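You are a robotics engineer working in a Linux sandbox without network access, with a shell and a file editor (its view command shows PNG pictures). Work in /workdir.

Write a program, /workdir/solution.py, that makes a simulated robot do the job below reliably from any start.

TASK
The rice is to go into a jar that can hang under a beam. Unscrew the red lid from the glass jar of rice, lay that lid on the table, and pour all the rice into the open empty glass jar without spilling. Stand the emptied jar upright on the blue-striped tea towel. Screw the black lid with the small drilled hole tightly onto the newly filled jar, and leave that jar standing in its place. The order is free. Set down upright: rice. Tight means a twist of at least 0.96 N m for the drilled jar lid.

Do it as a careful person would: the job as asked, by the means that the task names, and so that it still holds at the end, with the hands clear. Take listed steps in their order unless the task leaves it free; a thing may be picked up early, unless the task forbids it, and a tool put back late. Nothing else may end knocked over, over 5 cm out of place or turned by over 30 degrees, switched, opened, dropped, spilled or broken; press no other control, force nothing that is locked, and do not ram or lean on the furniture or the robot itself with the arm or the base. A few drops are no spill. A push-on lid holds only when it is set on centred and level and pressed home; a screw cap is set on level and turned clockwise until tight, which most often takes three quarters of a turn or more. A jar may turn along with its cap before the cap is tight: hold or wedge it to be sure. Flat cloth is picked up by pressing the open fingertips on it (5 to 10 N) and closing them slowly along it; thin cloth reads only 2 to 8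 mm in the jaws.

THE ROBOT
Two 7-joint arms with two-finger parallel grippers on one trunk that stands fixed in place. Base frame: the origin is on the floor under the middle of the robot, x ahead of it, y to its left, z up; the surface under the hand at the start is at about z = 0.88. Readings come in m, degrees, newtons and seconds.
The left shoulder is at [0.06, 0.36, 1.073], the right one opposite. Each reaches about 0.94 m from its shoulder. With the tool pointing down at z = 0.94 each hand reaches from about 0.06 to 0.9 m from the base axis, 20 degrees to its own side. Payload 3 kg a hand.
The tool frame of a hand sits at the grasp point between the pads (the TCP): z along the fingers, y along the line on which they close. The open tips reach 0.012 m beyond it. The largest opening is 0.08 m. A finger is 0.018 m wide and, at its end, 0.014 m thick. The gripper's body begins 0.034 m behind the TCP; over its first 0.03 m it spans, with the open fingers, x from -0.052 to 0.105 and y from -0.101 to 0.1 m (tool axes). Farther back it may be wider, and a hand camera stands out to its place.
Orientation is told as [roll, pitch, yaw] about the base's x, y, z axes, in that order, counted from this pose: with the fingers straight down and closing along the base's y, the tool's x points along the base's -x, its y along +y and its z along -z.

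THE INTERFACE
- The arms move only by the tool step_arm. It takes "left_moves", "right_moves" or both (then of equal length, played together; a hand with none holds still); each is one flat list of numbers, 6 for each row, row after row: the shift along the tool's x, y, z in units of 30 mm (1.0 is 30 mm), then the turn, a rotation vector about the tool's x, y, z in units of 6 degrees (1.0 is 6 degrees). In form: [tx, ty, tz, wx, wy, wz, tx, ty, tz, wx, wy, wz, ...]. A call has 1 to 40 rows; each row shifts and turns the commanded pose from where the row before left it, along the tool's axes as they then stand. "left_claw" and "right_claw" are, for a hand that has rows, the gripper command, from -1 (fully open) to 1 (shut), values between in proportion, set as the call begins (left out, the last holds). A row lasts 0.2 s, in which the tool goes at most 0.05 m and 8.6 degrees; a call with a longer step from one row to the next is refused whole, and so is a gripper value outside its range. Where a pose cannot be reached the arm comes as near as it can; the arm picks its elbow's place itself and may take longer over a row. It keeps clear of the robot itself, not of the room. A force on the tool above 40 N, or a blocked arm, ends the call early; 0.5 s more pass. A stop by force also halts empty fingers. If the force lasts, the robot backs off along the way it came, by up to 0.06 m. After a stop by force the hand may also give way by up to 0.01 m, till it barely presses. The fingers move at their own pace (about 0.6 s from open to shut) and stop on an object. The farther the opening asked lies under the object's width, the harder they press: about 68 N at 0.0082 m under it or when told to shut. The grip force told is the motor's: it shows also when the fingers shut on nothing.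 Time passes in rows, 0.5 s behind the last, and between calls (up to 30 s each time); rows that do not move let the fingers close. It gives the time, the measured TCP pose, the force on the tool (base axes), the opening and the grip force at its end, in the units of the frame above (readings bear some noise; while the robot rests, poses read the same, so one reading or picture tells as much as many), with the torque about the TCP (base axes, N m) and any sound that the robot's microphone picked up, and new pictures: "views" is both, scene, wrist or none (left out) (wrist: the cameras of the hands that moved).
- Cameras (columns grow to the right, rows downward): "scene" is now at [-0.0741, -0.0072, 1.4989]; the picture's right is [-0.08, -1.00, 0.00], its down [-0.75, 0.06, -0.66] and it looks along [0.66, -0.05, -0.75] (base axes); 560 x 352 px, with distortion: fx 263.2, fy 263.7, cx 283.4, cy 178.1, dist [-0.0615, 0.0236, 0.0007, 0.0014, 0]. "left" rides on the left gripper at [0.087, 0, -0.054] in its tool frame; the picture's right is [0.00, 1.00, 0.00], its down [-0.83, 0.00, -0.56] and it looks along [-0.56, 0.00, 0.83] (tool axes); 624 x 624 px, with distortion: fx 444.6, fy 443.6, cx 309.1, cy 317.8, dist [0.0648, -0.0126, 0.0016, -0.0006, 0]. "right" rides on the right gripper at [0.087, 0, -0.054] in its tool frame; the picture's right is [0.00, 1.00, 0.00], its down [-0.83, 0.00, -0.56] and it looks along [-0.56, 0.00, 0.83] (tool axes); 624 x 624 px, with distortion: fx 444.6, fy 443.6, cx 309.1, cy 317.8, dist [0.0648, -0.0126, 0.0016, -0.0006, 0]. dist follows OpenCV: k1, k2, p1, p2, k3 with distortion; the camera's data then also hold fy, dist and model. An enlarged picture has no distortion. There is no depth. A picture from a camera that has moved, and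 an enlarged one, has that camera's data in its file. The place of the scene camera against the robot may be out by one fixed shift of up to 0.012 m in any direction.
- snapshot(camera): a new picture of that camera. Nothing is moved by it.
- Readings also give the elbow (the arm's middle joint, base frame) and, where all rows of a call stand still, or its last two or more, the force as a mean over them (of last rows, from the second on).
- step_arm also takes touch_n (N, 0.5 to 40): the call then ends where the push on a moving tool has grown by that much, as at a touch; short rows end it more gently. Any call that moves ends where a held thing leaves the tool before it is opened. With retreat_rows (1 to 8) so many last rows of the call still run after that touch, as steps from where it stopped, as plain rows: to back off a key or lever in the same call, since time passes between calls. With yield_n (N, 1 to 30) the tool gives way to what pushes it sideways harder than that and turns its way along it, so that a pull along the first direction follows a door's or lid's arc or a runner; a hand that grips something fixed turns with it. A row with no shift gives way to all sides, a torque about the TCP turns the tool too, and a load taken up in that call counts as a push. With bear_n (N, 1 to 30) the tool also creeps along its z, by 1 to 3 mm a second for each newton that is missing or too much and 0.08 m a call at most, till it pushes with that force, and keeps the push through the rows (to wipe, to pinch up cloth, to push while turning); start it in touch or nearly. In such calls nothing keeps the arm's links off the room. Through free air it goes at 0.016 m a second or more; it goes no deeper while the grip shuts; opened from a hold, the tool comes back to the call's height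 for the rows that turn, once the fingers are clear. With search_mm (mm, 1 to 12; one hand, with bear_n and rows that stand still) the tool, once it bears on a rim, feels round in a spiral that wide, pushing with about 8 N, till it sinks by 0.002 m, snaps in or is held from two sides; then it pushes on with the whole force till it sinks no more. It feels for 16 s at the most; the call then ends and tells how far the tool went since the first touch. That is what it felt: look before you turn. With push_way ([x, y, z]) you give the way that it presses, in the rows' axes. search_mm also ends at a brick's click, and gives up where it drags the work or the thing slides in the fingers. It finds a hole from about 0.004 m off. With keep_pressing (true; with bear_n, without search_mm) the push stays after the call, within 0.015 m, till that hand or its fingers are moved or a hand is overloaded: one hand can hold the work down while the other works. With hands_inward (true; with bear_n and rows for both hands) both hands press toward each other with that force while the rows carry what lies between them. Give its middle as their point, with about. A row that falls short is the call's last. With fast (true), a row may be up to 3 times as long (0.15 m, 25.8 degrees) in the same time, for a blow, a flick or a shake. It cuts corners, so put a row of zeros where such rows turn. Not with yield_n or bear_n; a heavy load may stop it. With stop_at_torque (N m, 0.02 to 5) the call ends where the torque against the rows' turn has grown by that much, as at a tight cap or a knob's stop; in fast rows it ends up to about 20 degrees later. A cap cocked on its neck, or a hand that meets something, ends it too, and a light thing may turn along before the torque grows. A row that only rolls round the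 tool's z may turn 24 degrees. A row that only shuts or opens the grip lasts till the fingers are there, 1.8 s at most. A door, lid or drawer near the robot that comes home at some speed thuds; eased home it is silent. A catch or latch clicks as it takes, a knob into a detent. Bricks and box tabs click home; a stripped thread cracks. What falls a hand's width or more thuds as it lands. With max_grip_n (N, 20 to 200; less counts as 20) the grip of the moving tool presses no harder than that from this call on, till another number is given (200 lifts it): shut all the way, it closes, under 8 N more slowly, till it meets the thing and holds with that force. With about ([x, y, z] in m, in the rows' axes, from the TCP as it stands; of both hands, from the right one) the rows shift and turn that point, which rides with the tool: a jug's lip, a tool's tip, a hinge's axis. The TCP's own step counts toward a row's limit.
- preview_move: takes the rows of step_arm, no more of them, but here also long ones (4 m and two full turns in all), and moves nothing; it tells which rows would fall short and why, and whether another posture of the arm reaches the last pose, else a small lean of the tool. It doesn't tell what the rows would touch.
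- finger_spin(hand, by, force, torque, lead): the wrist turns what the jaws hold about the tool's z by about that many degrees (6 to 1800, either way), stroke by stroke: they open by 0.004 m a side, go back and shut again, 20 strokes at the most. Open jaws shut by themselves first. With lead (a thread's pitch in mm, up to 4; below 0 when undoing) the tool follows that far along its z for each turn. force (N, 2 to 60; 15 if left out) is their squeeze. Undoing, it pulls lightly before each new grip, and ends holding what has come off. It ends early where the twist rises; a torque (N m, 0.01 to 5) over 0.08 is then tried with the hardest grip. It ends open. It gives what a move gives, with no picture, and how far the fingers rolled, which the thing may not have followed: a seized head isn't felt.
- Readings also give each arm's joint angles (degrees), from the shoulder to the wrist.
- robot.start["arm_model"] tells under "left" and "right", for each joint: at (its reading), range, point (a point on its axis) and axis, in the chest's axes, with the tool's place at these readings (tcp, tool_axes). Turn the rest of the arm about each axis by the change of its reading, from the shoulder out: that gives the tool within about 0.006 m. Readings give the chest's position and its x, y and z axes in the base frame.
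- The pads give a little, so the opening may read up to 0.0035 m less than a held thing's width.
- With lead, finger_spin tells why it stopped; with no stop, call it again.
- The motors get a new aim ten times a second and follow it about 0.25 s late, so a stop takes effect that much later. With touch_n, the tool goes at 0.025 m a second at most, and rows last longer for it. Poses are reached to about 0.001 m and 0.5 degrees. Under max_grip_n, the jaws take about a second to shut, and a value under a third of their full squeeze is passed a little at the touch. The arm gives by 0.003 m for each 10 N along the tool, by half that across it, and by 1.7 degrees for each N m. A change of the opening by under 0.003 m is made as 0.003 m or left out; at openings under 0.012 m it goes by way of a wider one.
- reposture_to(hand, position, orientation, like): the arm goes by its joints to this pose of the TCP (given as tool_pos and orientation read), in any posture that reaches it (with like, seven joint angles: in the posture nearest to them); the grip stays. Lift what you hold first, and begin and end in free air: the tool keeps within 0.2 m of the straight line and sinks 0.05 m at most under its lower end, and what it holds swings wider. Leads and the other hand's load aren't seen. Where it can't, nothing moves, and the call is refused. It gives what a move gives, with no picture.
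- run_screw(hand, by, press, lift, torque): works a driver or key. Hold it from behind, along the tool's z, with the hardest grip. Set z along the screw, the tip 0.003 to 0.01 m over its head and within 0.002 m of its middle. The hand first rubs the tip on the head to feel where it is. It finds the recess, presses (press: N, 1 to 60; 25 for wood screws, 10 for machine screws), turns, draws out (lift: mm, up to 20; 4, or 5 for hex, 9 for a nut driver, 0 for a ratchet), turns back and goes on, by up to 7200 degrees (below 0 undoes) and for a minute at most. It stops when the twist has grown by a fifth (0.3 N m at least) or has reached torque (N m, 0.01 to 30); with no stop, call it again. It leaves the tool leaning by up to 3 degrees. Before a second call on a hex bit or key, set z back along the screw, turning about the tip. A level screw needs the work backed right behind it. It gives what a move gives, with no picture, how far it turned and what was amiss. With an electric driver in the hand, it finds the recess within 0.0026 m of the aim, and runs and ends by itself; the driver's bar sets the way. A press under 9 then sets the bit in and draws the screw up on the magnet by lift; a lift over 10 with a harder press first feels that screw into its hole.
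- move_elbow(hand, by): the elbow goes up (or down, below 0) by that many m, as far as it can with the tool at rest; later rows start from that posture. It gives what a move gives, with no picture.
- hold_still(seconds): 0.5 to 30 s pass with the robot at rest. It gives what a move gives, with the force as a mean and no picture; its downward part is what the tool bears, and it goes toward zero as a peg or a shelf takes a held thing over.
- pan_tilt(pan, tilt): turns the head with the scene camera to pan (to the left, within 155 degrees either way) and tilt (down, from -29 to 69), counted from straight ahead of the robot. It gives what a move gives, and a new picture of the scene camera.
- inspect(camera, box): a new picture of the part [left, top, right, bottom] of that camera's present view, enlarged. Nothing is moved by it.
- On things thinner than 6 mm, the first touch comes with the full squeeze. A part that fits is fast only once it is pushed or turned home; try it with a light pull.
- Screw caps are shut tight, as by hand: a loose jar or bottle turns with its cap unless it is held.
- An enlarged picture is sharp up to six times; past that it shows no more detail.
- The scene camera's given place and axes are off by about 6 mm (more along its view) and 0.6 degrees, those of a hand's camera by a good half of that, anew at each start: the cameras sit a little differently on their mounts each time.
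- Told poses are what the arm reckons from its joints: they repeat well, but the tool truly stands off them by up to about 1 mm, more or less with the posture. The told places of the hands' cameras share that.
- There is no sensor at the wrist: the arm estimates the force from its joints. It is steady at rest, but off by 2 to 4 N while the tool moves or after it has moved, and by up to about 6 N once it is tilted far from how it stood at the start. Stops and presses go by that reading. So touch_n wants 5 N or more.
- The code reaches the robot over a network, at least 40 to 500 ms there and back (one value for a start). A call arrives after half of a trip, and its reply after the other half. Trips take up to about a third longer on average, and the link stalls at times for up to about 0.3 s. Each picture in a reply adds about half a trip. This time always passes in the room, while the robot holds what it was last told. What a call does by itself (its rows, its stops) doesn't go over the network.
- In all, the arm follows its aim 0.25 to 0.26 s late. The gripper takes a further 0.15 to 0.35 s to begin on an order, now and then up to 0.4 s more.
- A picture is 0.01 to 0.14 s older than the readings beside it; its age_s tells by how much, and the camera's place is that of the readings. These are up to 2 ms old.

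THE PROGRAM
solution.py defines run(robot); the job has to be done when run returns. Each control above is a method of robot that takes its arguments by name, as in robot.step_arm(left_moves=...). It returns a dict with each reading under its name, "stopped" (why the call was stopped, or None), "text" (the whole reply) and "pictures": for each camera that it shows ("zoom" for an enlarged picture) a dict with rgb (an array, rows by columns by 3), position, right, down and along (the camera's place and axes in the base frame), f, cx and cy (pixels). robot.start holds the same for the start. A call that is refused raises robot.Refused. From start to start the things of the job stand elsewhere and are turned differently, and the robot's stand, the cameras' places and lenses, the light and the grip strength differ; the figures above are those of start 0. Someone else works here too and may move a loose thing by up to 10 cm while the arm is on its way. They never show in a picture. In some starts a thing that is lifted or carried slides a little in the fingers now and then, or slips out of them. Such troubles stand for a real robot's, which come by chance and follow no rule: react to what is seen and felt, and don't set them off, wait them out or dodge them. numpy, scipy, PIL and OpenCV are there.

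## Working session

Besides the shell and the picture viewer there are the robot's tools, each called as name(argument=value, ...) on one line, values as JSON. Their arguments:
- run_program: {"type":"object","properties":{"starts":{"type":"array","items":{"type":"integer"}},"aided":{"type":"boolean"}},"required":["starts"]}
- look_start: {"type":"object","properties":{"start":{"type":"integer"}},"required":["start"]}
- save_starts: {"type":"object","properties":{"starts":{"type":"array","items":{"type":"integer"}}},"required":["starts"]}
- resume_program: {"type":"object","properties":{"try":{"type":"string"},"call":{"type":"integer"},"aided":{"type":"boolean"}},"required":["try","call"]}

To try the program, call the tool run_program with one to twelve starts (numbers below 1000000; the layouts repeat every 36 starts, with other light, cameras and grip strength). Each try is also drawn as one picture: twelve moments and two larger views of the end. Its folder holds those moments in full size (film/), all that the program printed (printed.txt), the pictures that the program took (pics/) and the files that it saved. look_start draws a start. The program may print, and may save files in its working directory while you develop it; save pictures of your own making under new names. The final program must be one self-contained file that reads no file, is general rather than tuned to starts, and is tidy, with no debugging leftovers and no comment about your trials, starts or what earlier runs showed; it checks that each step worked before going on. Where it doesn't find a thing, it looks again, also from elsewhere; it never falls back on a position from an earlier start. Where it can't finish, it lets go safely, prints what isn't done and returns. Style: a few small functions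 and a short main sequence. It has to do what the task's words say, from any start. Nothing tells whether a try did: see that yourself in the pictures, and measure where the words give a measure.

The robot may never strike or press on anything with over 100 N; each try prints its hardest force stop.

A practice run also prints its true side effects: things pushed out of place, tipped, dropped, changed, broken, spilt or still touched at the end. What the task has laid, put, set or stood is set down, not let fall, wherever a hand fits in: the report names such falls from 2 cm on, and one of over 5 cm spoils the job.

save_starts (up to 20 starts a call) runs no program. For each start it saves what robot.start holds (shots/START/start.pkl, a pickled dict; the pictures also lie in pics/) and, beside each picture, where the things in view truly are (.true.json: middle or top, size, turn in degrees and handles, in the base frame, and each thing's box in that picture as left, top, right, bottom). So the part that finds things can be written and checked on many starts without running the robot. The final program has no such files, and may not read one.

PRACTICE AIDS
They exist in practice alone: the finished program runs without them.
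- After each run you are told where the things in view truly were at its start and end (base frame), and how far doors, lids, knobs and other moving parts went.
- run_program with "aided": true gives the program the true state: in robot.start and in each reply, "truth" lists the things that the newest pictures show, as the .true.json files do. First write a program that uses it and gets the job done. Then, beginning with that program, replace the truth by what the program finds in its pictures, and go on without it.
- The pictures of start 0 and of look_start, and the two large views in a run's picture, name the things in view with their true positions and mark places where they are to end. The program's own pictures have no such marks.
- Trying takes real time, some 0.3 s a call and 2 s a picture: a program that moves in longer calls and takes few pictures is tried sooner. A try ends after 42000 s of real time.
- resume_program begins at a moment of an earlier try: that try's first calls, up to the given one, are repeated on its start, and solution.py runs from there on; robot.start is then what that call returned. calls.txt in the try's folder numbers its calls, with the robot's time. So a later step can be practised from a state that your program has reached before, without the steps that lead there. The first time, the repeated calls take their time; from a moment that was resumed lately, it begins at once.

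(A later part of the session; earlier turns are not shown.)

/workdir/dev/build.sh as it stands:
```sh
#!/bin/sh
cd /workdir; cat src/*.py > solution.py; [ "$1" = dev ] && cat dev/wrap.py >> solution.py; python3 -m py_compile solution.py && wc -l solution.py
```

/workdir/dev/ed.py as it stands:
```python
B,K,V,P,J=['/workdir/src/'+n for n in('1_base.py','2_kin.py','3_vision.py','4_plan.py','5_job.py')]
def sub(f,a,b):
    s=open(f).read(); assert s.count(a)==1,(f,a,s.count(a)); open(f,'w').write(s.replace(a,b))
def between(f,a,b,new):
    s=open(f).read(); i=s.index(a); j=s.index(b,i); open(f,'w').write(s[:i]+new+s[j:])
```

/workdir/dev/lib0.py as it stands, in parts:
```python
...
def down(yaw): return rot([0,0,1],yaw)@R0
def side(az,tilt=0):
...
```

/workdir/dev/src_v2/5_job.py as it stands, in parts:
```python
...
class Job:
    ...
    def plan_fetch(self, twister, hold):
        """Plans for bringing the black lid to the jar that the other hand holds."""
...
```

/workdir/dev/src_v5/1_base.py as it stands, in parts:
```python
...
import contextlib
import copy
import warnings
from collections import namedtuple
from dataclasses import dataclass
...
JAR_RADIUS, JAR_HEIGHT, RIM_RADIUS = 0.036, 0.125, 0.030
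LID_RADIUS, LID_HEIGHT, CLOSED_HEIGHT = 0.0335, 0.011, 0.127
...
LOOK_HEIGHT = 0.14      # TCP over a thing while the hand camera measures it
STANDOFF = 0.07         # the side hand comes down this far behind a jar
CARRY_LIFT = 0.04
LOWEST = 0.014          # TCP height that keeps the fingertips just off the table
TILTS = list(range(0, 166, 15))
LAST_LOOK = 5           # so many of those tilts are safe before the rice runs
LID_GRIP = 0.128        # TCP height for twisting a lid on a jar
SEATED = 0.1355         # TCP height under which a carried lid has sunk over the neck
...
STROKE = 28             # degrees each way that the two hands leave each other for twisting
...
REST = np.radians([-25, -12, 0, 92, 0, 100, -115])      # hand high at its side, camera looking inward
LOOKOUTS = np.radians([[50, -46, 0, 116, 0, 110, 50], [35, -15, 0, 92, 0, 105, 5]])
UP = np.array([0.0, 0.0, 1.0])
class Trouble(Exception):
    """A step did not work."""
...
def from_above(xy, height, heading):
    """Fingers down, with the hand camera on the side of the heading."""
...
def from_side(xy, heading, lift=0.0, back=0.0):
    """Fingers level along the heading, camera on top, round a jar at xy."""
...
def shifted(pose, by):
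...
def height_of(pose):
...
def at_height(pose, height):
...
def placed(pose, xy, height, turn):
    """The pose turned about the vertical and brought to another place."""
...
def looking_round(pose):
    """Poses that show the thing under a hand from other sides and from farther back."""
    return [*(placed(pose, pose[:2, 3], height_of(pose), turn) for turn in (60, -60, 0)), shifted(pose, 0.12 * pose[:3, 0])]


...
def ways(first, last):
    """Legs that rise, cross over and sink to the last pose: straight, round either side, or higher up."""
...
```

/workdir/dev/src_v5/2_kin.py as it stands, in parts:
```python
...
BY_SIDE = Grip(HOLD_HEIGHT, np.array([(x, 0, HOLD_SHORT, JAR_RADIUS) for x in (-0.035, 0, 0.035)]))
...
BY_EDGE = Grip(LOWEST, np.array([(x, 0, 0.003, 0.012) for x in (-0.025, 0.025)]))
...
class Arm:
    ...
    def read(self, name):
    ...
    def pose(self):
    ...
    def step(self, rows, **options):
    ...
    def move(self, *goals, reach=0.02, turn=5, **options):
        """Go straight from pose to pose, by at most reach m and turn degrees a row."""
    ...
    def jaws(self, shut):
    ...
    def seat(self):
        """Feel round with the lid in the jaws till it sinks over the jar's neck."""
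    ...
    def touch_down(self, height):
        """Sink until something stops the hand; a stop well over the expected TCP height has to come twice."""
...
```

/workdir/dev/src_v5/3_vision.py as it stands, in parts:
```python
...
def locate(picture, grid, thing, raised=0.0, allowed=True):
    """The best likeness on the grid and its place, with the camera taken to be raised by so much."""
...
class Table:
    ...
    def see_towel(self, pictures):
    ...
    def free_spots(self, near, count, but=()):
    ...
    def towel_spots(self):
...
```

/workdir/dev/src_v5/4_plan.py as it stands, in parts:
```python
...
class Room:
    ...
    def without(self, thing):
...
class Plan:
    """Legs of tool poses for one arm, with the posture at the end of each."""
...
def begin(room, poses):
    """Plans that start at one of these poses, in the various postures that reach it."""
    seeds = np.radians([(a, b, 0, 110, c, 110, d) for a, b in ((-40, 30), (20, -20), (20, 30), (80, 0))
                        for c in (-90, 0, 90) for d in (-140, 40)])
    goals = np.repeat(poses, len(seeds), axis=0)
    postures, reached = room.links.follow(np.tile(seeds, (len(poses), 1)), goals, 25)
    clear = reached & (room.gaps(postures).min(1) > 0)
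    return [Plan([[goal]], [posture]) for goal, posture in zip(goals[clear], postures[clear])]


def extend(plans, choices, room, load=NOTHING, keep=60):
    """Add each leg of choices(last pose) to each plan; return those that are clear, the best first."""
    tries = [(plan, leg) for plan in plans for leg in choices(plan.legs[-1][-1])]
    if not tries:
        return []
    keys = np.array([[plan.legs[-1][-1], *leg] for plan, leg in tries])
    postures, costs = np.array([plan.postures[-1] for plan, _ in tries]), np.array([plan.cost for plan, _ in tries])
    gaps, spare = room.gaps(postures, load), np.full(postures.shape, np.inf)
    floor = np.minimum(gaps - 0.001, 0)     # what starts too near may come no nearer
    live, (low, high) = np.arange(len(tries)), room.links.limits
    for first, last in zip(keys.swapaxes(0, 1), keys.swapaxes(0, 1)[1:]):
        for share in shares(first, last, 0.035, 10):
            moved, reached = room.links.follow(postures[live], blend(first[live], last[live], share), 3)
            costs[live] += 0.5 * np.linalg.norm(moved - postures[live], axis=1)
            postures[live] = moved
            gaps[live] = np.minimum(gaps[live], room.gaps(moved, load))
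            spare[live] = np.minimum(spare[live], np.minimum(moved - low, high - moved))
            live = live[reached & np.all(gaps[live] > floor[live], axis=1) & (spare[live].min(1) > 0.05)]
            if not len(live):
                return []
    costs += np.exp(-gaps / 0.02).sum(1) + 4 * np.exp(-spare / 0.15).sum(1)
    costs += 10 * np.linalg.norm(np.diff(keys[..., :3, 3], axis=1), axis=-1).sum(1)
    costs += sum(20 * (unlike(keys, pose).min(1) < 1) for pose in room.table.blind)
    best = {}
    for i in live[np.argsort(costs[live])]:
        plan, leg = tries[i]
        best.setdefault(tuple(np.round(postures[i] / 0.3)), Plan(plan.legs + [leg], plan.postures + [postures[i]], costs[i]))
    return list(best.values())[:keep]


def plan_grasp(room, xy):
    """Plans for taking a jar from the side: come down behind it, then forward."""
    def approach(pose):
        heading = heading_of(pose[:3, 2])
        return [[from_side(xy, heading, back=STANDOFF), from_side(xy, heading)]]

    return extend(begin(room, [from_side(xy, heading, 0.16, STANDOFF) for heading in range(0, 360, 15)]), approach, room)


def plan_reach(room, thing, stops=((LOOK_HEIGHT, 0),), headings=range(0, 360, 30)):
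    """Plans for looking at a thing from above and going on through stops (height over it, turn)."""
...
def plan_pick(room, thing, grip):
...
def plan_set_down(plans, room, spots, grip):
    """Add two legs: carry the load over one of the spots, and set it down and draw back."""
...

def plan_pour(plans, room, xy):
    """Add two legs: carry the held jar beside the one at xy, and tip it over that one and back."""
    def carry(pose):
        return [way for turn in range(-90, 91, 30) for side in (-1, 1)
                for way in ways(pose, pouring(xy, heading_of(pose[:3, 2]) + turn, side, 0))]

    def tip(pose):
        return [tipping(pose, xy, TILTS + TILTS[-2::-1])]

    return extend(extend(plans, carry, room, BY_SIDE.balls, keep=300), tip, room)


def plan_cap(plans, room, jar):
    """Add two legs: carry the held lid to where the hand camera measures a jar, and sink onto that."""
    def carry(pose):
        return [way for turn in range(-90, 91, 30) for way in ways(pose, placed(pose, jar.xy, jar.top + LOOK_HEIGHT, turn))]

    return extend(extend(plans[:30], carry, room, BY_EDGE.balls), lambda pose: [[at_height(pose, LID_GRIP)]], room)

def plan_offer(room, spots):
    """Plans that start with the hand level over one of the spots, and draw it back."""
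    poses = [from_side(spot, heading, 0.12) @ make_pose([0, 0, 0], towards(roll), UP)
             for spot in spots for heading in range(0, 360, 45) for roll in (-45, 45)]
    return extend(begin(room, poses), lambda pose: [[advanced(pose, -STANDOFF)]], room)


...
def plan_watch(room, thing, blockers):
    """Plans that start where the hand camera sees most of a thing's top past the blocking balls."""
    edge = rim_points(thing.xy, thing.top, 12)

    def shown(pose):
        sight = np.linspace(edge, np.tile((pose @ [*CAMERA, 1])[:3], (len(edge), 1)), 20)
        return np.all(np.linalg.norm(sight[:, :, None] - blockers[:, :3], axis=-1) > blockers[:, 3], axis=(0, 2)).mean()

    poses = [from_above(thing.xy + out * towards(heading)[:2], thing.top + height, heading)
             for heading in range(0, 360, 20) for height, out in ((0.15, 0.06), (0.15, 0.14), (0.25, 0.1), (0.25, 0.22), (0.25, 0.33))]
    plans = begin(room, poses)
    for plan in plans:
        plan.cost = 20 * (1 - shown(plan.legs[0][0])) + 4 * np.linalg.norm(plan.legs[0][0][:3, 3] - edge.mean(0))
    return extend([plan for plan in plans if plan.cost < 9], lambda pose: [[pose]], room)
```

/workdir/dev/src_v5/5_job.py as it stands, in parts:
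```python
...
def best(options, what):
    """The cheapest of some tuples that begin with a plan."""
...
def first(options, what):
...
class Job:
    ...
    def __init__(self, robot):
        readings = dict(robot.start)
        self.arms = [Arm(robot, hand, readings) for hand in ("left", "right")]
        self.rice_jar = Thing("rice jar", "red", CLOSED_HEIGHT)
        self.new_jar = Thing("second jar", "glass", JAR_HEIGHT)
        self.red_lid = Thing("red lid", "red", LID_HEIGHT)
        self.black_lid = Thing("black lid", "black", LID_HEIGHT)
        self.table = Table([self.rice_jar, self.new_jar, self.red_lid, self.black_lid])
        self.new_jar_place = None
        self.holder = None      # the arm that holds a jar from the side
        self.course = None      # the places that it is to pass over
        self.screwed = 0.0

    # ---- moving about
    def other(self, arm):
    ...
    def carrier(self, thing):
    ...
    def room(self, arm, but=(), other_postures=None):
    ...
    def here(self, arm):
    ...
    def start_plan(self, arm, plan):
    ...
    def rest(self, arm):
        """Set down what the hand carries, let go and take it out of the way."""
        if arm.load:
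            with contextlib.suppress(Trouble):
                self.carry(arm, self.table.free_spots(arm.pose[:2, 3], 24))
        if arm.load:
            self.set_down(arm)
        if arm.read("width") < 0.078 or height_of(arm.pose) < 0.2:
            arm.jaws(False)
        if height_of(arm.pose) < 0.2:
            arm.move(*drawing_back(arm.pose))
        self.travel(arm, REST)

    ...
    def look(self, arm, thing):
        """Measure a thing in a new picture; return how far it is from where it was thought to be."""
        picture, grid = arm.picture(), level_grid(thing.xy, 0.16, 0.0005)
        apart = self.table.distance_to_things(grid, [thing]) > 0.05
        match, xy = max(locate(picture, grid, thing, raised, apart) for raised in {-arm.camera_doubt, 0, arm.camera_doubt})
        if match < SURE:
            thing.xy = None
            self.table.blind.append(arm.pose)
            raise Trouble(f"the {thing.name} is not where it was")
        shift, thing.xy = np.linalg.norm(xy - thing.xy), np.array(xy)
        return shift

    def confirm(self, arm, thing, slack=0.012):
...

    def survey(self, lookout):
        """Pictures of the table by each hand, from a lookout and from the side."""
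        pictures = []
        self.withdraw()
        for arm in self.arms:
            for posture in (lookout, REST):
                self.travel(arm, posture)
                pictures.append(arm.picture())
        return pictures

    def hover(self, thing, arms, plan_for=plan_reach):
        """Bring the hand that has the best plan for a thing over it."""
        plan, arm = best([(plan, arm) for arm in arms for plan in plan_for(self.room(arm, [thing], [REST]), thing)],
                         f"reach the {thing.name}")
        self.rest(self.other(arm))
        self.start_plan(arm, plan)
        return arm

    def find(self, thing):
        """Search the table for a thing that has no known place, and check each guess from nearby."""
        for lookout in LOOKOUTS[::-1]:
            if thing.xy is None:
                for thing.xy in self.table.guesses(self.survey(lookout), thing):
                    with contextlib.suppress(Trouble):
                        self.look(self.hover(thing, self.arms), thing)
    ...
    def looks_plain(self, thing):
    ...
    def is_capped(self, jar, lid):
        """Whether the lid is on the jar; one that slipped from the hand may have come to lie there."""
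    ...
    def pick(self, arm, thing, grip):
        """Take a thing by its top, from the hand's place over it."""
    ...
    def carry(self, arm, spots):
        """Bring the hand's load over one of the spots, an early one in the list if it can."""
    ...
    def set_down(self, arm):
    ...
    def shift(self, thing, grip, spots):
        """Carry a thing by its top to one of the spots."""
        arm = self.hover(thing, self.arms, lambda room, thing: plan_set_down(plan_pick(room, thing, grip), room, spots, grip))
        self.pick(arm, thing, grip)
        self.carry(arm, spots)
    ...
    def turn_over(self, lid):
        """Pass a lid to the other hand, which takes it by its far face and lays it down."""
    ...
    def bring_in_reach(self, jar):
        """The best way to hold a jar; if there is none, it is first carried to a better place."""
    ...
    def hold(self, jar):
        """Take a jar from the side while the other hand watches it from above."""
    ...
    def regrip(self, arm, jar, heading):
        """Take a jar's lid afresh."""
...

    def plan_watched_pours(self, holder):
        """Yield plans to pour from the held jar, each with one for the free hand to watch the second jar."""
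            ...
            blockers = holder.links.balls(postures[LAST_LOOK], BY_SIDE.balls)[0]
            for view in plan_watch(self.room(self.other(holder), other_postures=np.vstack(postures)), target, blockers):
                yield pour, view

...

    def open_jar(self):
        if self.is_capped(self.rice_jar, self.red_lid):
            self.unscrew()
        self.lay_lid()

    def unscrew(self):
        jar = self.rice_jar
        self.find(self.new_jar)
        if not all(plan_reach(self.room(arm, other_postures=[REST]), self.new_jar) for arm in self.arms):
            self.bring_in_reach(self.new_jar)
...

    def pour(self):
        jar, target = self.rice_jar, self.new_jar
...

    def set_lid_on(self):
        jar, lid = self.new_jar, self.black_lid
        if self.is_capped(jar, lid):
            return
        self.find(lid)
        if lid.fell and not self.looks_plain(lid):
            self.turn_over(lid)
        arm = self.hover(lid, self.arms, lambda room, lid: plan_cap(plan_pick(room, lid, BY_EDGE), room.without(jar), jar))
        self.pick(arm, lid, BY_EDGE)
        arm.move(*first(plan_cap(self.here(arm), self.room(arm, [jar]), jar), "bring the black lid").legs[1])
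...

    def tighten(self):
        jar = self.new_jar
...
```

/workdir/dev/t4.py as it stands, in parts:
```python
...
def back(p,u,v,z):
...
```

```bash
cd /workdir; python3 - <<'E'
exec(open('/workdir/dev/ed.py').read())
sub(B,'''    return [*(placed(pose, pose[:2, 3], height_of(pose), turn) for turn in (60, -60, 0)), shifted(pose, 0.12 * pose[:3, 0])]
''','''    turned = [placed(pose, pose[:2, 3], height_of(pose), turn) for turn in (60, -60, 0)]
    return [*turned, shifted(pose, 0.12 * pose[:3, 0])]
''')
sub(P,'''        best.setdefault(tuple(np.round(postures[i] / 0.3)), Plan(plan.legs + [leg], plan.postures + [postures[i]], costs[i]))
    return list(best.values())[:keep]
''','''        longer = Plan(plan.legs + [leg], plan.postures + [postures[i]], costs[i])
        distinct.setdefault(tuple(np.round(postures[i] / 0.3)), longer)
    return list(distinct.values())[:keep]
''')
sub(P,"    best = {}\n","    distinct = {}\n")
sub(P,'''    return extend(begin(room, [from_side(xy, heading, 0.16, STANDOFF) for heading in range(0, 360, 15)]), approach, room)
''','''    poses = [from_side(xy, heading, 0.16, STANDOFF) for heading in range(0, 360, 15)]
    return extend(begin(room, poses), approach, room)
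''')
sub(P,'''        return [way for turn in range(-90, 91, 30) for way in ways(pose, placed(pose, jar.xy, jar.top + LOOK_HEIGHT, turn))]
''','''        return [way for turn in range(-90, 91, 30)
                for way in ways(pose, placed(pose, jar.xy, jar.top + LOOK_HEIGHT, turn))]
''')
sub(P,'''             for heading in range(0, 360, 20) for height, out in ((0.15, 0.06), (0.15, 0.14), (0.25, 0.1), (0.25, 0.22), (0.25, 0.33))]
''','''             for heading in range(0, 360, 20)
             for height, out in ((0.15, 0.06), (0.15, 0.14), (0.25, 0.1), (0.25, 0.22), (0.25, 0.33))]
''')
sub(J,'''        match, xy = max(locate(picture, grid, thing, raised, apart) for raised in {-arm.camera_doubt, 0, arm.camera_doubt})
''','''        doubt = arm.camera_doubt
        match, xy = max(locate(picture, grid, thing, raised, apart) for raised in {-doubt, 0, doubt})
''')
sub(J,'''        arm = self.hover(thing, self.arms, lambda room, thing: plan_set_down(plan_pick(room, thing, grip), room, spots, grip))
''','''        arm = self.hover(thing, self.arms, lambda room, _: plan_set_down(plan_pick(room, thing, grip), room, spots, grip))
''')
sub(J,'''        with contextlib.suppress(Trouble):
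            self.look(self.hover(thing, self.arms), thing)
        self.find(thing)
''','''        if thing.xy is not None:
            with contextlib.suppress(Trouble):
                self.look(self.hover(thing, self.arms), thing)
        self.find(thing)
''')
E
sed -n '/# ---- the steps/,$p' src/5_job.py | head -20 >/dev/null; sed -n 160,200p src/5_job.py
```

```text
        arm.jaws(True)
        arm.load, arm.grip, thing.xy = thing, grip, None

    def carry(self, arm, spots):
        """Bring the hand's load over one of the spots, an early one in the list if it can."""
        plans = (plan for i in range(0, len(spots), 8)
                 for plan in plan_set_down(self.here(arm), self.room(arm), spots[i:i + 8], arm.grip))
        arm.move(*first(plans, f"set the {arm.load.name} down").legs[1])

    def set_down(self, arm):
        arm.touch_down(arm.grip.height)
        arm.load.xy = (arm.pose @ [0, 0, HOLD_SHORT, 1])[:2]
        arm.jaws(False)
        arm.move(*drawing_back(arm.pose))

    def shift(self, thing, grip, spots):
        """Carry a thing by its top to one of the spots."""
        arm = self.hover(thing, self.arms, lambda room, _: plan_set_down(plan_pick(room, thing, grip), room, spots, grip))
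        self.pick(arm, thing, grip)
        self.carry(arm, spots)
        self.set_down(arm)
        self.check(thing)

    def turn_over(self, lid):
        """Pass a lid to the other hand, which takes it by its far face and lays it down."""
        giver = self.hover(lid, self.arms, lambda room, lid: plan_pick(room, lid, BY_EDGE))
        taker, spots = self.other(giver), self.table.free_spots(EASY_PLACE, 6, [lid])
        offer, take = first(((offer, take) for offer in plan_offer(self.room(giver, [lid]), spots)
                             for take in plan_take(self.room(taker, [lid], offer.postures), offer.legs[0][0])),
                            f"turn the {lid.name} over")
        self.pick(giver, lid, BY_EDGE)
        giver.move(at_height(giver.pose, LOOK_HEIGHT))
        self.start_plan(giver, offer)
        self.start_plan(taker, take)
        taker.move(*take.legs[1], reach=0.005)
        taker.jaws(True)
        giver.jaws(False)
        taker.load, taker.grip, lid.xy = lid, BY_EDGE, taker.pose[:2, 3]
        self.set_down(self.hover(lid, [taker], lambda room, lid: plan_pick(room, lid, BY_EDGE)))
        self.check(lid)
```

```bash
cd /workdir; python3 - <<'E'
exec(open('/workdir/dev/ed.py').read())
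between(J,"    def hover(self, thing, arms, plan_for=plan_reach):","        self.rest(self.other(arm))\n        self.start_plan(arm, plan)",'''    def hover(self, thing, arms, plan_for=plan_reach, *details):
        """Bring the hand that has the best plan for a thing over it."""
        options = [(plan, arm) for arm in arms for plan in plan_for(self.room(arm, [thing], [REST]), thing, *details)]
        plan, arm = best(options, f"reach the {thing.name}")
''')
sub(J,"lambda room, _: plan_set_down(plan_pick(room, thing, grip), room, spots, grip))","plan_shift, grip, spots)")
sub(J,"self.arms, lambda room, lid: plan_pick(room, lid, BY_EDGE))","self.arms, plan_pick, BY_EDGE)")
sub(J,"[taker], lambda room, lid: plan_pick(room, lid, BY_EDGE)))","[taker], plan_pick, BY_EDGE))")
sub(P,'''def plan_pour(plans, room, xy):''','''def plan_shift(room, thing, grip, spots):
    return plan_set_down(plan_pick(room, thing, grip), room, spots, grip)


def plan_pour(plans, room, xy):''')
sub(P,'''def plan_offer(room, spots):''','''def plan_fetch(room, lid, jar):
    return plan_cap(plan_pick(room, lid, BY_EDGE), room.without(jar), jar)


def plan_offer(room, spots):''')
sub(P,'''    seeds = np.radians([(a, b, 0''','''    if not poses:
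        return []
    seeds = np.radians([(a, b, 0''')
s=open(J).read()
i=s.index("    def plan_watched_pours(self, holder):")
s=s[:i]+'''    def unscrew(self, jar, lid):
        """Turn a lid stroke by stroke until a light pull lifts it off."""
        twister, heading = self.hold(jar)
        twister.move(from_above(jar.xy, jar.top + 0.03, heading - STROKE))
        for stroke in range(10):
            self.regrip(twister, jar, heading - STROKE)
            twister.step([[0, 0, 0, 0, 0, -STROKE / 42]] * 14)
            if stroke and not twister.move(shifted(twister.pose, 0.012 * UP), reach=0.003, touch_n=8) and twister.holds:
                jar.colour, jar.top, twister.load, twister.grip = "glass", JAR_HEIGHT, lid, BY_EDGE
                return twister.move(at_height(twister.pose, OVER_JARS))
        raise Trouble(f"the {lid.name} does not come off")

    def lay_down(self, lid):
        """Lay a lid where the side hand is not going to pass; one that fell is picked up and laid anew."""
        arm = self.carrier(lid)
        if arm:
            spots = self.table.free_spots(arm.links.points[0, :2], 40)
            self.carry(arm, sorted(spots, key=lambda spot: np.linalg.norm(self.course - spot, axis=-1).min() < 0.11))
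            self.set_down(arm)
            arm.move(at_height(arm.pose, lid.top + LOOK_HEIGHT))
            self.confirm(arm, lid)
        else:
            self.find(lid)
            self.shift(lid, BY_EDGE, self.table.free_spots(lid.xy, 6, [lid]))

    def cap(self, jar, lid):
        """Fetch a lid and let it sink over a jar's neck."""
        arm = self.hover(lid, self.arms, plan_fetch, jar)
        self.pick(arm, lid, BY_EDGE)
        arm.move(*first(plan_cap(self.here(arm), self.room(arm, [jar]), jar), f"bring the {lid.name}").legs[1])
        self.confirm(arm, jar, 0.03)
        arm.move(placed(arm.pose, jar.xy, jar.top + 0.03, 0))
        arm.touch_down(LID_GRIP)
        if height_of(arm.pose) > SEATED:
            arm.seat()
        if height_of(arm.pose) > SEATED:
            arm.move(at_height(arm.pose, OVER_JARS))
            raise Trouble(f"the {lid.name} does not sink over the neck")
        arm.jaws(False)
        jar.colour, jar.top = lid.colour, CLOSED_HEIGHT
        arm.move(at_height(arm.pose, jar.top + LOOK_HEIGHT))
        self.look(arm, jar)

'''+s[i:]
i=s.index("    def open_jar(self):"); j=s.index("    def pour(self):")
s=s[:i]+'''    def open_jar(self):
        if self.is_capped(self.rice_jar, self.red_lid):
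            self.find(self.new_jar)
            if not all(plan_reach(self.room(arm, other_postures=[REST]), self.new_jar) for arm in self.arms):
                self.bring_in_reach(self.new_jar)
            self.unscrew(self.rice_jar, self.red_lid)
        self.lay_down(self.red_lid)

'''+s[j:]
i=s.index("    def set_lid_on(self):"); j=s.index("    def tighten(self):")
s=s[:i]+'''    def set_lid_on(self):
        jar, lid = self.new_jar, self.black_lid
        if not self.is_capped(jar, lid):
            self.find(lid)
            if lid.fell and not self.looks_plain(lid):
                self.turn_over(lid)
            self.cap(jar, lid)

'''+s[j:]
open(J,'w').write(s)
sub(B,"CARRY_LIFT = 0.04\n","CARRY_LIFT = 0.04\nOVER_JARS = 0.185       # TCP height at which a carried lid clears the jars and the side hand\n")
E
sed -i 's/ lay_lid / lay_down cap open_jar /' dev/wrap.py; dev/build.sh dev; awk 'length>120{print FILENAME":"FNR": "length}' src/*.py; sed -n '/# ---- the steps/,$p' src/5_job.py
```

```text
1275 solution.py
src/5_job.py:310: 122
    # ---- the steps

    def look_round(self):
        pictures, things = self.survey(LOOKOUTS[0]), [self.rice_jar, self.black_lid, self.new_jar]
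        for thing in things:
            thing.xy = next(self.table.guesses(pictures, thing))
        self.table.see_towel(pictures)
        if self.table.towel.max() < 0.07:
            raise Trouble("the towel is not to be found")
        self.table.see_clutter(pictures)
        for thing in things[:2]:
            self.check(thing)
        for arm in self.arms:
            shoulder = arm.links.points[0, :2]
            self.calibrate(arm, min(things[:2], key=lambda thing: abs(np.linalg.norm(thing.xy - shoulder) - 0.45)))
        self.check(self.new_jar)

    def open_jar(self):
        if self.is_capped(self.rice_jar, self.red_lid):
            self.find(self.new_jar)
            if not all(plan_reach(self.room(arm, other_postures=[REST]), self.new_jar) for arm in self.arms):
                self.bring_in_reach(self.new_jar)
            self.unscrew(self.rice_jar, self.red_lid)
        self.lay_down(self.red_lid)

    def pour(self):
        jar, target = self.rice_jar, self.new_jar
        self.find(target)
        if not (self.holder and self.holder.holds):
            self.hold(jar)
        holder, watcher = self.holder, self.other(self.holder)
        self.rest(watcher)
        plan, view = next(self.plan_watched_pours(holder), (None, None))
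        if plan is None:
            self.withdraw()
            self.relocate(jar)
            raise Trouble("there was no clear way to pour from that place")
        holder.load, holder.grip, jar.xy = jar, BY_SIDE, None
        width = holder.read("width")
        holder.move(*plan.legs[1])
        self.tip(holder, view, width)
        if not shows_rice(watcher.picture(), target.xy):
            self.table.blind.append(watcher.pose)
            raise Trouble("no rice shows in the second jar")

    def stand_on_towel(self):
        jar, holder = self.rice_jar, self.carrier(self.rice_jar)
        if holder:
            self.rest(self.other(holder))
            self.carry(holder, self.table.towel_spots())
            self.set_down(holder)
            self.check(jar)
        else:
            self.table.see_towel(self.survey(LOOKOUTS[0]))
            self.find(jar)
            self.shift(jar, BY_NECK, self.table.towel_spots())
        self.table.see_towel([arm.picture() for arm in self.arms])
        if not self.table.on_towel(jar.xy):
            raise Trouble("the emptied jar is not on the towel")

    def set_lid_on(self):
        jar, lid = self.new_jar, self.black_lid
        if not self.is_capped(jar, lid):
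            self.find(lid)
            if lid.fell and not self.looks_plain(lid):
                self.turn_over(lid)
            self.cap(jar, lid)

    def tighten(self):
        jar = self.new_jar
        twister, heading = self.hold(jar)
        twister.move(from_above(jar.xy, jar.top + 0.03, heading + STROKE))
        for stroke in range(9):
            self.regrip(twister, jar, heading + STROKE)
            if stroke == 4:
                twister.seat()
            start, slack = twister.pose, self.holder.read("wrist_torque")[2]
            stopped = twister.step([[0, 0, 0, 0, 0, STROKE / 84]] * 28, bear_n=8, stop_at_torque=TIGHT)
            self.screwed += np.degrees(spin_between(twister.pose, start)[2])
            if self.screwed > 75 and (stopped or abs(self.holder.read("wrist_torque")[2] - slack) > 1.15):
                return self.withdraw()
        raise Trouble("the black lid does not get tight")

    def put_back(self):
        self.check(self.new_jar)
        if self.new_jar_place is not None:
            self.shift(self.new_jar, BY_NECK, [self.new_jar_place])
        self.withdraw()


def run(robot):
    warnings.filterwarnings("ignore", message="Gimbal lock")
    job = Job(robot)
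    steps = [("finding the things", job.look_round),
             ("unscrewing the red lid and laying it down", job.open_jar),
             ("pouring the rice", job.pour),
             ("standing the emptied jar on the towel", job.stand_on_towel),
             ("setting the black lid on", job.set_lid_on),
             ("tightening the black lid", job.tighten),
             ("leaving the filled jar in its place", job.put_back)]
    for index, (name, step) in enumerate(steps):
        for _ in range(ATTEMPTS):
            try:
                step()
                break
            except (Trouble, robot.Refused) as trouble:
                print(f"While {name}: {trouble}.")
                job.withdraw()
        else:
            print("Not done:", "; ".join(name for name, _ in steps[index:]))
            return
    print("Done.")
```

```bash
cd /workdir; python3 - <<'E'
exec(open('/workdir/dev/ed.py').read())
sub(B,"import copy\n","import copy\nimport itertools\n")
sub(J,"        self.new_jar_place = None\n","        self.lookouts = itertools.cycle(LOOKOUTS)\n        self.new_jar_place = None   # where it belongs, if it had to be moved\n")
sub(J,'''        self.holder = None      # the arm that holds a jar from the side
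        self.course = None      # the places that it is to pass over
        self.screwed = 0.0
''','''        self.holder = None          # the arm that holds a jar from the side
        self.course = None          # the places that it is to pass over
        self.screwed = 0.0          # degrees that the black lid was turned
''')
sub(J,'''    def survey(self, lookout):
        """Pictures of the table by each hand, from a lookout and from the side."""
        pictures = []
''','''    def survey(self):
        """Pictures of the table by each hand, from the side and from another lookout than last time."""
        pictures, lookout = [], next(self.lookouts)
''')
sub(J,"        for lookout in LOOKOUTS[::-1]:\n","        for _ in LOOKOUTS:\n")
sub(J,"self.survey(lookout), thing)","self.survey(), thing)")
sub(J,"pictures, things = self.survey(LOOKOUTS[0])","pictures, things = self.survey()")
sub(J,"self.table.see_towel(self.survey(LOOKOUTS[0]))","self.table.see_towel(self.survey())")
sub(J,'''            for view in plan_watch(self.room(self.other(holder), other_postures=np.vstack(postures)), target, blockers):
''','''            beside = self.room(self.other(holder), other_postures=np.vstack(postures))
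            for view in plan_watch(beside, target, blockers):
''') if False else None
for name,doc in [("look_round","Find the things, map the table, and calibrate the hand cameras on the lids."),
 ("open_jar","Take the red lid off, once the second jar stands where it can be worked on, and lay it down."),
 ("pour","Empty the rice jar into the second jar while the free hand watches."),
 ("stand_on_towel","Set the emptied jar down on the towel, and see that it stands there."),
 ("set_lid_on","Set the black lid on the filled jar, turning it over first if it fell on its back."),
 ("tighten","Screw the black lid down until one of the hands feels it tight."),
 ("put_back","See that the closed jar stands in its place, and take the hands clear.")]:
    sub(J,f"    def {name}(self):\n",f'    def {name}(self):\n        """{doc}"""\n')
E
awk 'length>120{print FILENAME":"FNR": "$0}' src/*.py
```

```text
src/5_job.py:311:         for pour in plan_set_down(plan_pour(self.here(holder), room, target.xy), room, self.table.towel_spots(), BY_SIDE):
```

```bash
cd /workdir; python3 - <<'E'
exec(open('/workdir/dev/ed.py').read())
sub(J,'''        for pour in plan_set_down(plan_pour(self.here(holder), room, target.xy), room, self.table.towel_spots(), BY_SIDE):
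''','''        pours = plan_pour(self.here(holder), room, target.xy)
        for pour in plan_set_down(pours, room, self.table.towel_spots(), BY_SIDE):
''')
E
dev/build.sh dev; rm -rf dev/src_v5; cp -r src dev/src_v5
```

```text
1285 solution.py
```

run_program(starts=[108,109,110,111,112,113,114,115], aided=true)

```text
start 108: the program ran to its end; ended at 431 s after 239 calls; force stops 0; side effects: none; picture: runs/039_start108/film.png
truly, at the start (base frame, m): rice jar middle [0.339, -0.392, 0.942], turned 103.0 degrees; jam jar middle [0.226, -0.087, 0.942], turned -48.0 degrees; tea towel middle [0.672, 0.149, 0.881], its own corners [[0.488, 0.279, 0.882], [0.486, 0.036, 0.881], [0.847, 0.027, 0.882], [0.85, 0.27, 0.882]], 100% lying open; gear slider middle [0.564, -0.641, 1.133], slid to 0.0 (shut 0.0, open 0.01); drill driver chuck middle [0.613, -0.555, 1.098], turned to 0.0 degrees (shut 0.0, open 360.0); jar lid middle [0.339, -0.392, 1.001], turned 103.0 degrees; drill driver direction switch middle [0.567, -0.626, 1.062], slid to 0.004 (shut -0.004, open 0.004); drill driver trigger middle [0.58, -0.613, 1.043], slid to -0.0 (shut 0.0, open 0.009); drill driver middle [0.56, -0.636, 1.017], turned 55.0 degrees
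truly, at the end (base frame, m): rice jar middle [0.578, 0.156, 0.943], turned 74.0 degrees; jam jar middle [0.232, -0.091, 0.942], turned -36.0 degrees; tea towel middle [0.672, 0.149, 0.881], its own corners [[0.488, 0.279, 0.882], [0.486, 0.036, 0.881], [0.847, 0.027, 0.882], [0.85, 0.27, 0.882]], 100% lying open; gear slider middle [0.564, -0.641, 1.133], slid to 0.0 (shut 0.0, open 0.01); drill driver chuck middle [0.613, -0.555, 1.098], turned to 0.0 degrees (shut 0.0, open 360.0); drill driver direction switch middle [0.567, -0.626, 1.062], slid to 0.004 (shut -0.004, open 0.004); drill driver middle [0.56, -0.636, 1.017], turned 55.0 degrees; drill driver trigger middle [0.58, -0.613, 1.043], slid to -0.0 (shut 0.0, open 0.009); drill driver battery release middle [0.602, -0.574, 0.91], turned to -0.0 degrees (shut 0.0, open 10.0)
truly, parts that move: gear slider slides from 0 (shut) to 10 (open) mm: 0 at the start, 0 to 0 on the way, 0 at the end; drill driver chuck turns from 0 (shut) to 360 (open) degrees: 0 at the start, 0 to 0 on the way, 0 at the end; drill driver direction switch slides from -4 (shut) to 4 (open) mm: 4 at the start, 4 to 4 on the way, 4 at the end; drill driver trigger slides from 0 (shut) to 9 (open) mm: -0 at the start, -0 to -0 on the way, -0 at the end; drill driver battery release turns from 0 (shut) to 10 (open) degrees: -0 at the start, -0 to -0 on the way, -0 at the end
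Done.

start 109: the program ran to its end; ended at 564 s after 266 calls; force stops 0; side effects: none; picture: runs/039_start109/film.png
truly, at the start (base frame, m): rice jar middle [0.361, -0.346, 0.942], turned 161.0 degrees; jam jar middle [0.344, -0.096, 0.942], turned -82.0 degrees; tea towel middle [0.672, 0.2, 0.881], its own corners [[0.488, 0.329, 0.882], [0.486, 0.086, 0.881], [0.847, 0.077, 0.882], [0.85, 0.32, 0.882]], 100% lying open; drill driver chuck middle [0.613, -0.505, 1.098], turned to 0.0 degrees (shut 0.0, open 360.0); gear slider middle [0.564, -0.59, 1.133], slid to 0.0 (shut 0.0, open 0.01); jar lid middle [0.361, -0.346, 1.001], turned 161.0 degrees; drill driver direction switch middle [0.568, -0.576, 1.062], slid to 0.004 (shut -0.004, open 0.004); drill driver trigger middle [0.58, -0.563, 1.043], slid to -0.0 (shut 0.0, open 0.009); drill driver middle [0.56, -0.586, 1.017], turned 55.0 degrees
truly, at the end (base frame, m): rice jar middle [0.581, 0.196, 0.943], turned 134.0 degrees; jam jar middle [0.336, -0.09, 0.942], turned -69.0 degrees; tea towel middle [0.672, 0.2, 0.881], its own corners [[0.488, 0.329, 0.882], [0.486, 0.086, 0.881], [0.847, 0.077, 0.882], [0.85, 0.32, 0.882]], 100% lying open; gear slider middle [0.564, -0.59, 1.133], slid to 0.0 (shut 0.0, open 0.01); drill driver chuck middle [0.613, -0.505, 1.098], turned to 0.0 degrees (shut 0.0, open 360.0); drill driver middle [0.56, -0.586, 1.017], turned 55.0 degrees; drill driver trigger middle [0.58, -0.563, 1.043], slid to -0.0 (shut 0.0, open 0.009); battery pack middle [0.574, -0.573, 0.906], turned 53.0 degrees
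truly, parts that move: drill driver chuck turns from 0 (shut) to 360 (open) degrees: 0 at the start, 0 to 0 on the way, 0 at the end; gear slider slides from 0 (shut) to 10 (open) mm: 0 at the start, 0 to 0 on the way, 0 at the end; drill driver direction switch slides from -4 (shut) to 4 (open) mm: 4 at the start, 4 to 4 on the way, 4 at the end; drill driver trigger slides from 0 (shut) to 9 (open) mm: -0 at the start, -0 to -0 on the way, -0 at the end; drill driver battery release turns from 0 (shut) to 10 (open) degrees: -0 at the start, -0 to -0 on the way, -0 at the end
Done.

start 110: the program ran to its end; ended at 548 s after 259 calls; force stops 0; side effects: none; picture: runs/039_start110/film.png
truly, at the start (base frame, m): rice jar middle [0.25, 0.007, 0.942], turned 132.0 degrees; jam jar middle [0.432, 0.014, 0.942], turned 91.0 degrees; tea towel middle [0.672, 0.2, 0.881], its own corners [[0.488, 0.329, 0.882], [0.486, 0.086, 0.881], [0.847, 0.077, 0.882], [0.85, 0.32, 0.882]], 100% lying open; jar lid middle [0.25, 0.007, 1.001], turned 132.0 degrees; timber block middle [0.54, -0.21, 0.902], turned -86.0 degrees
truly, at the end (base frame, m): rice jar middle [0.572, 0.185, 0.943], turned 134.0 degrees; jam jar middle [0.432, 0.012, 0.942], turned 88.0 degrees; tea towel middle [0.672, 0.2, 0.881], its own corners [[0.488, 0.329, 0.882], [0.486, 0.086, 0.881], [0.847, 0.077, 0.882], [0.85, 0.32, 0.882]], 100% lying open; gear slider middle [0.564, -0.59, 1.133], slid to 0.0 (shut 0.0, open 0.01); drill driver chuck middle [0.613, -0.505, 1.098], turned to 0.0 degrees (shut 0.0, open 360.0); drill driver middle [0.56, -0.586, 1.017], turned 55.0 degrees; drill driver trigger middle [0.58, -0.563, 1.043], slid to -0.0 (shut 0.0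, open 0.009); battery pack middle [0.574, -0.573, 0.906], turned 53.0 degrees; drill driver battery release middle [0.602, -0.524, 0.91], turned to -0.0 degrees (shut 0.0, open 10.0)
truly, parts that move: drill driver chuck turns from 0 (shut) to 360 (open) degrees: 0 at the start, 0 to 0 on the way, 0 at the end; gear slider slides from 0 (shut) to 10 (open) mm: 0 at the start, 0 to 0 on the way, 0 at the end; drill driver trigger slides from 0 (shut) to 9 (open) mm: -0 at the start, -0 to -0 on the way, -0 at the end; drill driver battery release turns from 0 (shut) to 10 (open) degrees: -0 at the start, -0 to -0 on the way, -0 at the end; drill driver direction switch slides from -4 (shut) to 4 (open) mm: 4 at the start, 4 to 4 on the way, 4 at the end
Done.

start 111: the program ran to its end; ended at 439 s after 238 calls; force stops 0; side effects: none; picture: runs/039_start111/film.png
truly, at the start (base frame, m): rice jar middle [0.701, -0.281, 0.942], turned 102.0 degrees; jam jar middle [0.662, -0.106, 0.942], turned 85.0 degrees; tea towel middle [0.617, 0.404, 0.881], its own corners [[0.396, 0.366, 0.882], [0.566, 0.192, 0.881], [0.827, 0.441, 0.882], [0.657, 0.615, 0.882]], 100% lying open; drilled jar lid middle [0.424, 0.127, 0.885], turned -45.0 degrees; jar lid middle [0.701, -0.281, 1.001], turned 102.0 degrees
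truly, at the end (base frame, m): rice jar middle [0.526, 0.363, 0.943], turned -132.0 degrees; jam jar middle [0.661, -0.107, 0.942], turned 83.0 degrees; tea towel middle [0.617, 0.404, 0.881], its own corners [[0.395, 0.366, 0.882], [0.566, 0.192, 0.881], [0.827, 0.441, 0.882], [0.657, 0.615, 0.882]], 100% lying open
truly, parts that move: drill driver chuck turns from 0 (shut) to 360 (open) degrees: 0 at the start, 0 to 0 on the way, 0 at the end; gear slider slides from 0 (shut) to 10 (open) mm: 0 at the start, 0 to 0 on the way, 0 at the end; drill driver direction switch slides from -4 (shut) to 4 (open) mm: 4 at the start, 4 to 4 on the way, 4 at the end; drill driver trigger slides from 0 (shut) to 9 (open) mm: -0 at the start, -0 to -0 on the way, -0 at the end; drill driver battery release turns from 0 (shut) to 10 (open) degrees: -0 at the start, -0 to -0 on the way, -0 at the end
Done.

start 112: the program ran to its end; ended at 519 s after 229 calls; force stops 0; side effects: none; picture: runs/039_start112/film.png
truly, at the start (base frame, m): rice jar middle [0.443, -0.045, 0.942], turned -91.0 degrees; jam jar middle [0.277, -0.176, 0.942], turned -47.0 degrees; tea towel middle [0.672, 0.2, 0.881], its own corners [[0.488, 0.329, 0.882], [0.486, 0.086, 0.881], [0.847, 0.077, 0.882], [0.85, 0.32, 0.882]], 100% lying open; drill driver chuck middle [0.613, -0.505, 1.098], turned to 0.0 degrees (shut 0.0, open 360.0); jar lid middle [0.443, -0.045, 1.001], turned -92.0 degrees; gear slider middle [0.564, -0.59, 1.133], slid to 0.0 (shut 0.0, open 0.01); drill driver direction switch middle [0.568, -0.576, 1.062], slid to 0.004 (shut -0.004, open 0.004); drill driver trigger middle [0.58, -0.563, 1.043], slid to -0.0 (shut 0.0, open 0.009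); drill driver middle [0.56, -0.586, 1.017], turned 55.0 degrees
truly, at the end (base frame, m): rice jar middle [0.582, 0.194, 0.943], turned -61.0 degrees; jam jar middle [0.278, -0.176, 0.942], turned -49.0 degrees; tea towel middle [0.672, 0.2, 0.881], its own corners [[0.488, 0.329, 0.882], [0.486, 0.086, 0.881], [0.847, 0.077, 0.882], [0.85, 0.32, 0.882]], 100% lying open; gear slider middle [0.564, -0.59, 1.133], slid to 0.0 (shut 0.0, open 0.01); drill driver chuck middle [0.613, -0.505, 1.098], turned to 0.0 degrees (shut 0.0, open 360.0); drill driver direction switch middle [0.568, -0.576, 1.062], slid to 0.004 (shut -0.004, open 0.004); drill driver middle [0.56, -0.586, 1.017], turned 55.0 degrees; drill driver trigger middle [0.58, -0.563, 1.043], slid to -0.0 (shut 0.0, open 0.009); battery pack middle [0.574, -0.573, 0.906], turned 53.0 degrees; drill driver battery release middle [0.602, -0.524, 0.91], turned to -0.0 degrees (shut 0.0, open 10.0)
truly, parts that move: drill driver chuck turns from 0 (shut) to 360 (open) degrees: 0 at the start, 0 to 0 on the way, 0 at the end; gear slider slides from 0 (shut) to 10 (open) mm: 0 at the start, 0 to 0 on the way, 0 at the end; drill driver direction switch slides from -4 (shut) to 4 (open) mm: 4 at the start, 4 to 4 on the way, 4 at the end; drill driver trigger slides from 0 (shut) to 9 (open) mm: -0 at the start, -0 to -0 on the way, -0 at the end; drill driver battery release turns from 0 (shut) to 10 (open) degrees: -0 at the start, -0 to -0 on the way, -0 at the end
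Done.

start 113: the program ran to its end; ended at 524 s after 281 calls; force stops 0; side effects: none; picture: runs/039_start113/film.png
truly, at the start (base frame, m): rice jar middle [0.374, -0.255, 0.942], turned -29.0 degrees; jam jar middle [0.419, -0.015, 0.942], turned 105.0 degrees; tea towel middle [0.672, 0.249, 0.881], its own corners [[0.488, 0.379, 0.882], [0.486, 0.136, 0.881], [0.847, 0.127, 0.882], [0.85, 0.37, 0.882]], 100% lying open; drill driver chuck middle [0.613, -0.455, 1.098], turned to 0.0 degrees (shut 0.0, open 360.0); jar lid middle [0.374, -0.255, 1.001], turned -29.0 degrees; drill driver trigger middle [0.58, -0.513, 1.043], slid to -0.0 (shut 0.0, open 0.009); drill driver middle [0.56, -0.536, 1.017], turned 55.0 degrees; timber block middle [0.54, -0.16, 0.902], turned -86.0 degrees; wood screw middle [0.514, -0.35, 0.887], turned 16.0 degrees; wood screw middle [0.503, -0.35, 0.887], turned -29.0 degrees; wood screw middle [0.546, -0.349, 0.887], turned 166.0 degrees
truly, at the end (base frame, m): rice jar middle [0.582, 0.25, 0.943], turned 60.0 degrees; jam jar middle [0.419, -0.016, 0.942], turned 103.0 degrees; tea towel middle [0.672, 0.249, 0.881], its own corners [[0.488, 0.379, 0.882], [0.486, 0.136, 0.881], [0.847, 0.127, 0.882], [0.85, 0.37, 0.882]], 100% lying open; gear slider middle [0.564, -0.541, 1.133], slid to 0.0 (shut 0.0, open 0.01); drill driver chuck middle [0.613, -0.455, 1.098], turned to 0.0 degrees (shut 0.0, open 360.0); drill driver middle [0.56, -0.536, 1.017], turned 55.0 degrees; drill driver trigger middle [0.58, -0.513, 1.043], slid to -0.0 (shut 0.0, open 0.009); battery pack middle [0.574, -0.523, 0.906], turned 53.0 degrees
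truly, parts that move: drill driver chuck turns from 0 (shut) to 360 (open) degrees: 0 at the start, 0 to 0 on the way, 0 at the end; drill driver trigger slides from 0 (shut) to 9 (open) mm: -0 at the start, -0 to -0 on the way, -0 at the end; drill driver battery release turns from 0 (shut) to 10 (open) degrees: -0 at the start, -0 to -0 on the way, -0 at the end; drill driver direction switch slides from -4 (shut) to 4 (open) mm: 4 at the start, 4 to 4 on the way, 4 at the end; gear slider slides from 0 (shut) to 10 (open) mm: 0 at the start, 0 to 0 on the way, 0 at the end
While standing the emptied jar on the towel: there is no clear way to set the rice jar down.
Done.

start 114: the program ran to its end; ended at 489 s after 231 calls; force stops 0; side effects: none; picture: runs/039_start114/film.png
truly, at the start (base frame, m): rice jar middle [0.291, -0.147, 0.942], turned -135.0 degrees; jam jar middle [0.34, 0.006, 0.942], turned -114.0 degrees; tea towel middle [0.672, 0.25, 0.881], its own corners [[0.488, 0.379, 0.882], [0.486, 0.136, 0.881], [0.847, 0.127, 0.882], [0.85, 0.37, 0.882]], 100% lying open; jar lid middle [0.291, -0.147, 1.001], turned -135.0 degrees; drill driver chuck middle [0.613, -0.455, 1.098], turned to 0.0 degrees (shut 0.0, open 360.0)
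truly, at the end (base frame, m): rice jar middle [0.704, 0.245, 0.943], turned -75.0 degrees; jam jar middle [0.338, 0.007, 0.942], turned -117.0 degrees; tea towel middle [0.672, 0.25, 0.881], its own corners [[0.488, 0.379, 0.882], [0.486, 0.136, 0.881], [0.847, 0.127, 0.882], [0.85, 0.37, 0.882]], 100% lying open; gear slider middle [0.564, -0.54, 1.133], slid to 0.0 (shut 0.0, open 0.01); drill driver chuck middle [0.613, -0.455, 1.098], turned to 0.0 degrees (shut 0.0, open 360.0); drill driver middle [0.56, -0.536, 1.017], turned 55.0 degrees; drill driver trigger middle [0.58, -0.513, 1.043], slid to -0.0 (shut 0.0, open 0.009); battery pack middle [0.574, -0.523, 0.906], turned 53.0 degrees
truly, parts that move: drill driver chuck turns from 0 (shut) to 360 (open) degrees: 0 at the start, 0 to 0 on the way, 0 at the end; drill driver trigger slides from 0 (shut) to 9 (open) mm: -0 at the start, -0 to -0 on the way, -0 at the end; drill driver direction switch slides from -4 (shut) to 4 (open) mm: 4 at the start, 4 to 4 on the way, 4 at the end; gear slider slides from 0 (shut) to 10 (open) mm: 0 at the start, 0 to 0 on the way, 0 at the end
Done.

start 115: the program ran to its end; ended at 502 s after 234 calls; force stops 0; side effects: none; picture: runs/039_start115/film.png
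truly, at the start (base frame, m): rice jar middle [0.406, -0.298, 0.942], turned -76.0 degrees; jam jar middle [0.573, -0.011, 0.942], turned 88.0 degrees; tea towel middle [0.822, 0.25, 0.881], its own corners [[0.638, 0.379, 0.882], [0.636, 0.136, 0.881], [0.997, 0.127, 0.882], [1.0, 0.37, 0.882]], 100% lying open; jar lid middle [0.406, -0.298, 1.001], turned -76.0 degrees; drilled jar lid middle [0.49, 0.19, 0.885], turned -90.0 degrees; gear slider middle [0.714, -0.54, 1.133], slid to 0.0 (shut 0.0, open 0.01); drill driver chuck middle [0.763, -0.455, 1.098], turned to 0.0 degrees (shut 0.0, open 360.0)
truly, at the end (base frame, m): rice jar middle [0.721, 0.256, 0.943], turned -46.0 degrees; jam jar middle [0.573, -0.009, 0.942], turned 86.0 degrees; tea towel middle [0.822, 0.25, 0.881], its own corners [[0.638, 0.379, 0.882], [0.636, 0.136, 0.881], [0.997, 0.127, 0.882], [1.0, 0.37, 0.882]], 100% lying open; drill driver direction switch middle [0.718, -0.526, 1.062], slid to 0.004 (shut -0.004, open 0.004); drill driver middle [0.71, -0.536, 1.017], turned 55.0 degrees; drill driver chuck middle [0.763, -0.455, 1.098], turned to 0.0 degrees (shut 0.0, open 360.0); drill driver trigger middle [0.73, -0.513, 1.043], slid to -0.0 (shut 0.0, open 0.009)
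truly, parts that move: gear slider slides from 0 (shut) to 10 (open) mm: 0 at the start, 0 to 0 on the way, 0 at the end; drill driver chuck turns from 0 (shut) to 360 (open) degrees: 0 at the start, 0 to 0 on the way, 0 at the end; drill driver direction switch slides from -4 (shut) to 4 (open) mm: 4 at the start, 4 to 4 on the way, 4 at the end; drill driver trigger slides from 0 (shut) to 9 (open) mm: -0 at the start, -0 to -0 on the way, -0 at the end; drill driver battery release turns from 0 (shut) to 10 (open) degrees: -0 at the start, -0 to -0 on the way, -0 at the end
Done.
```

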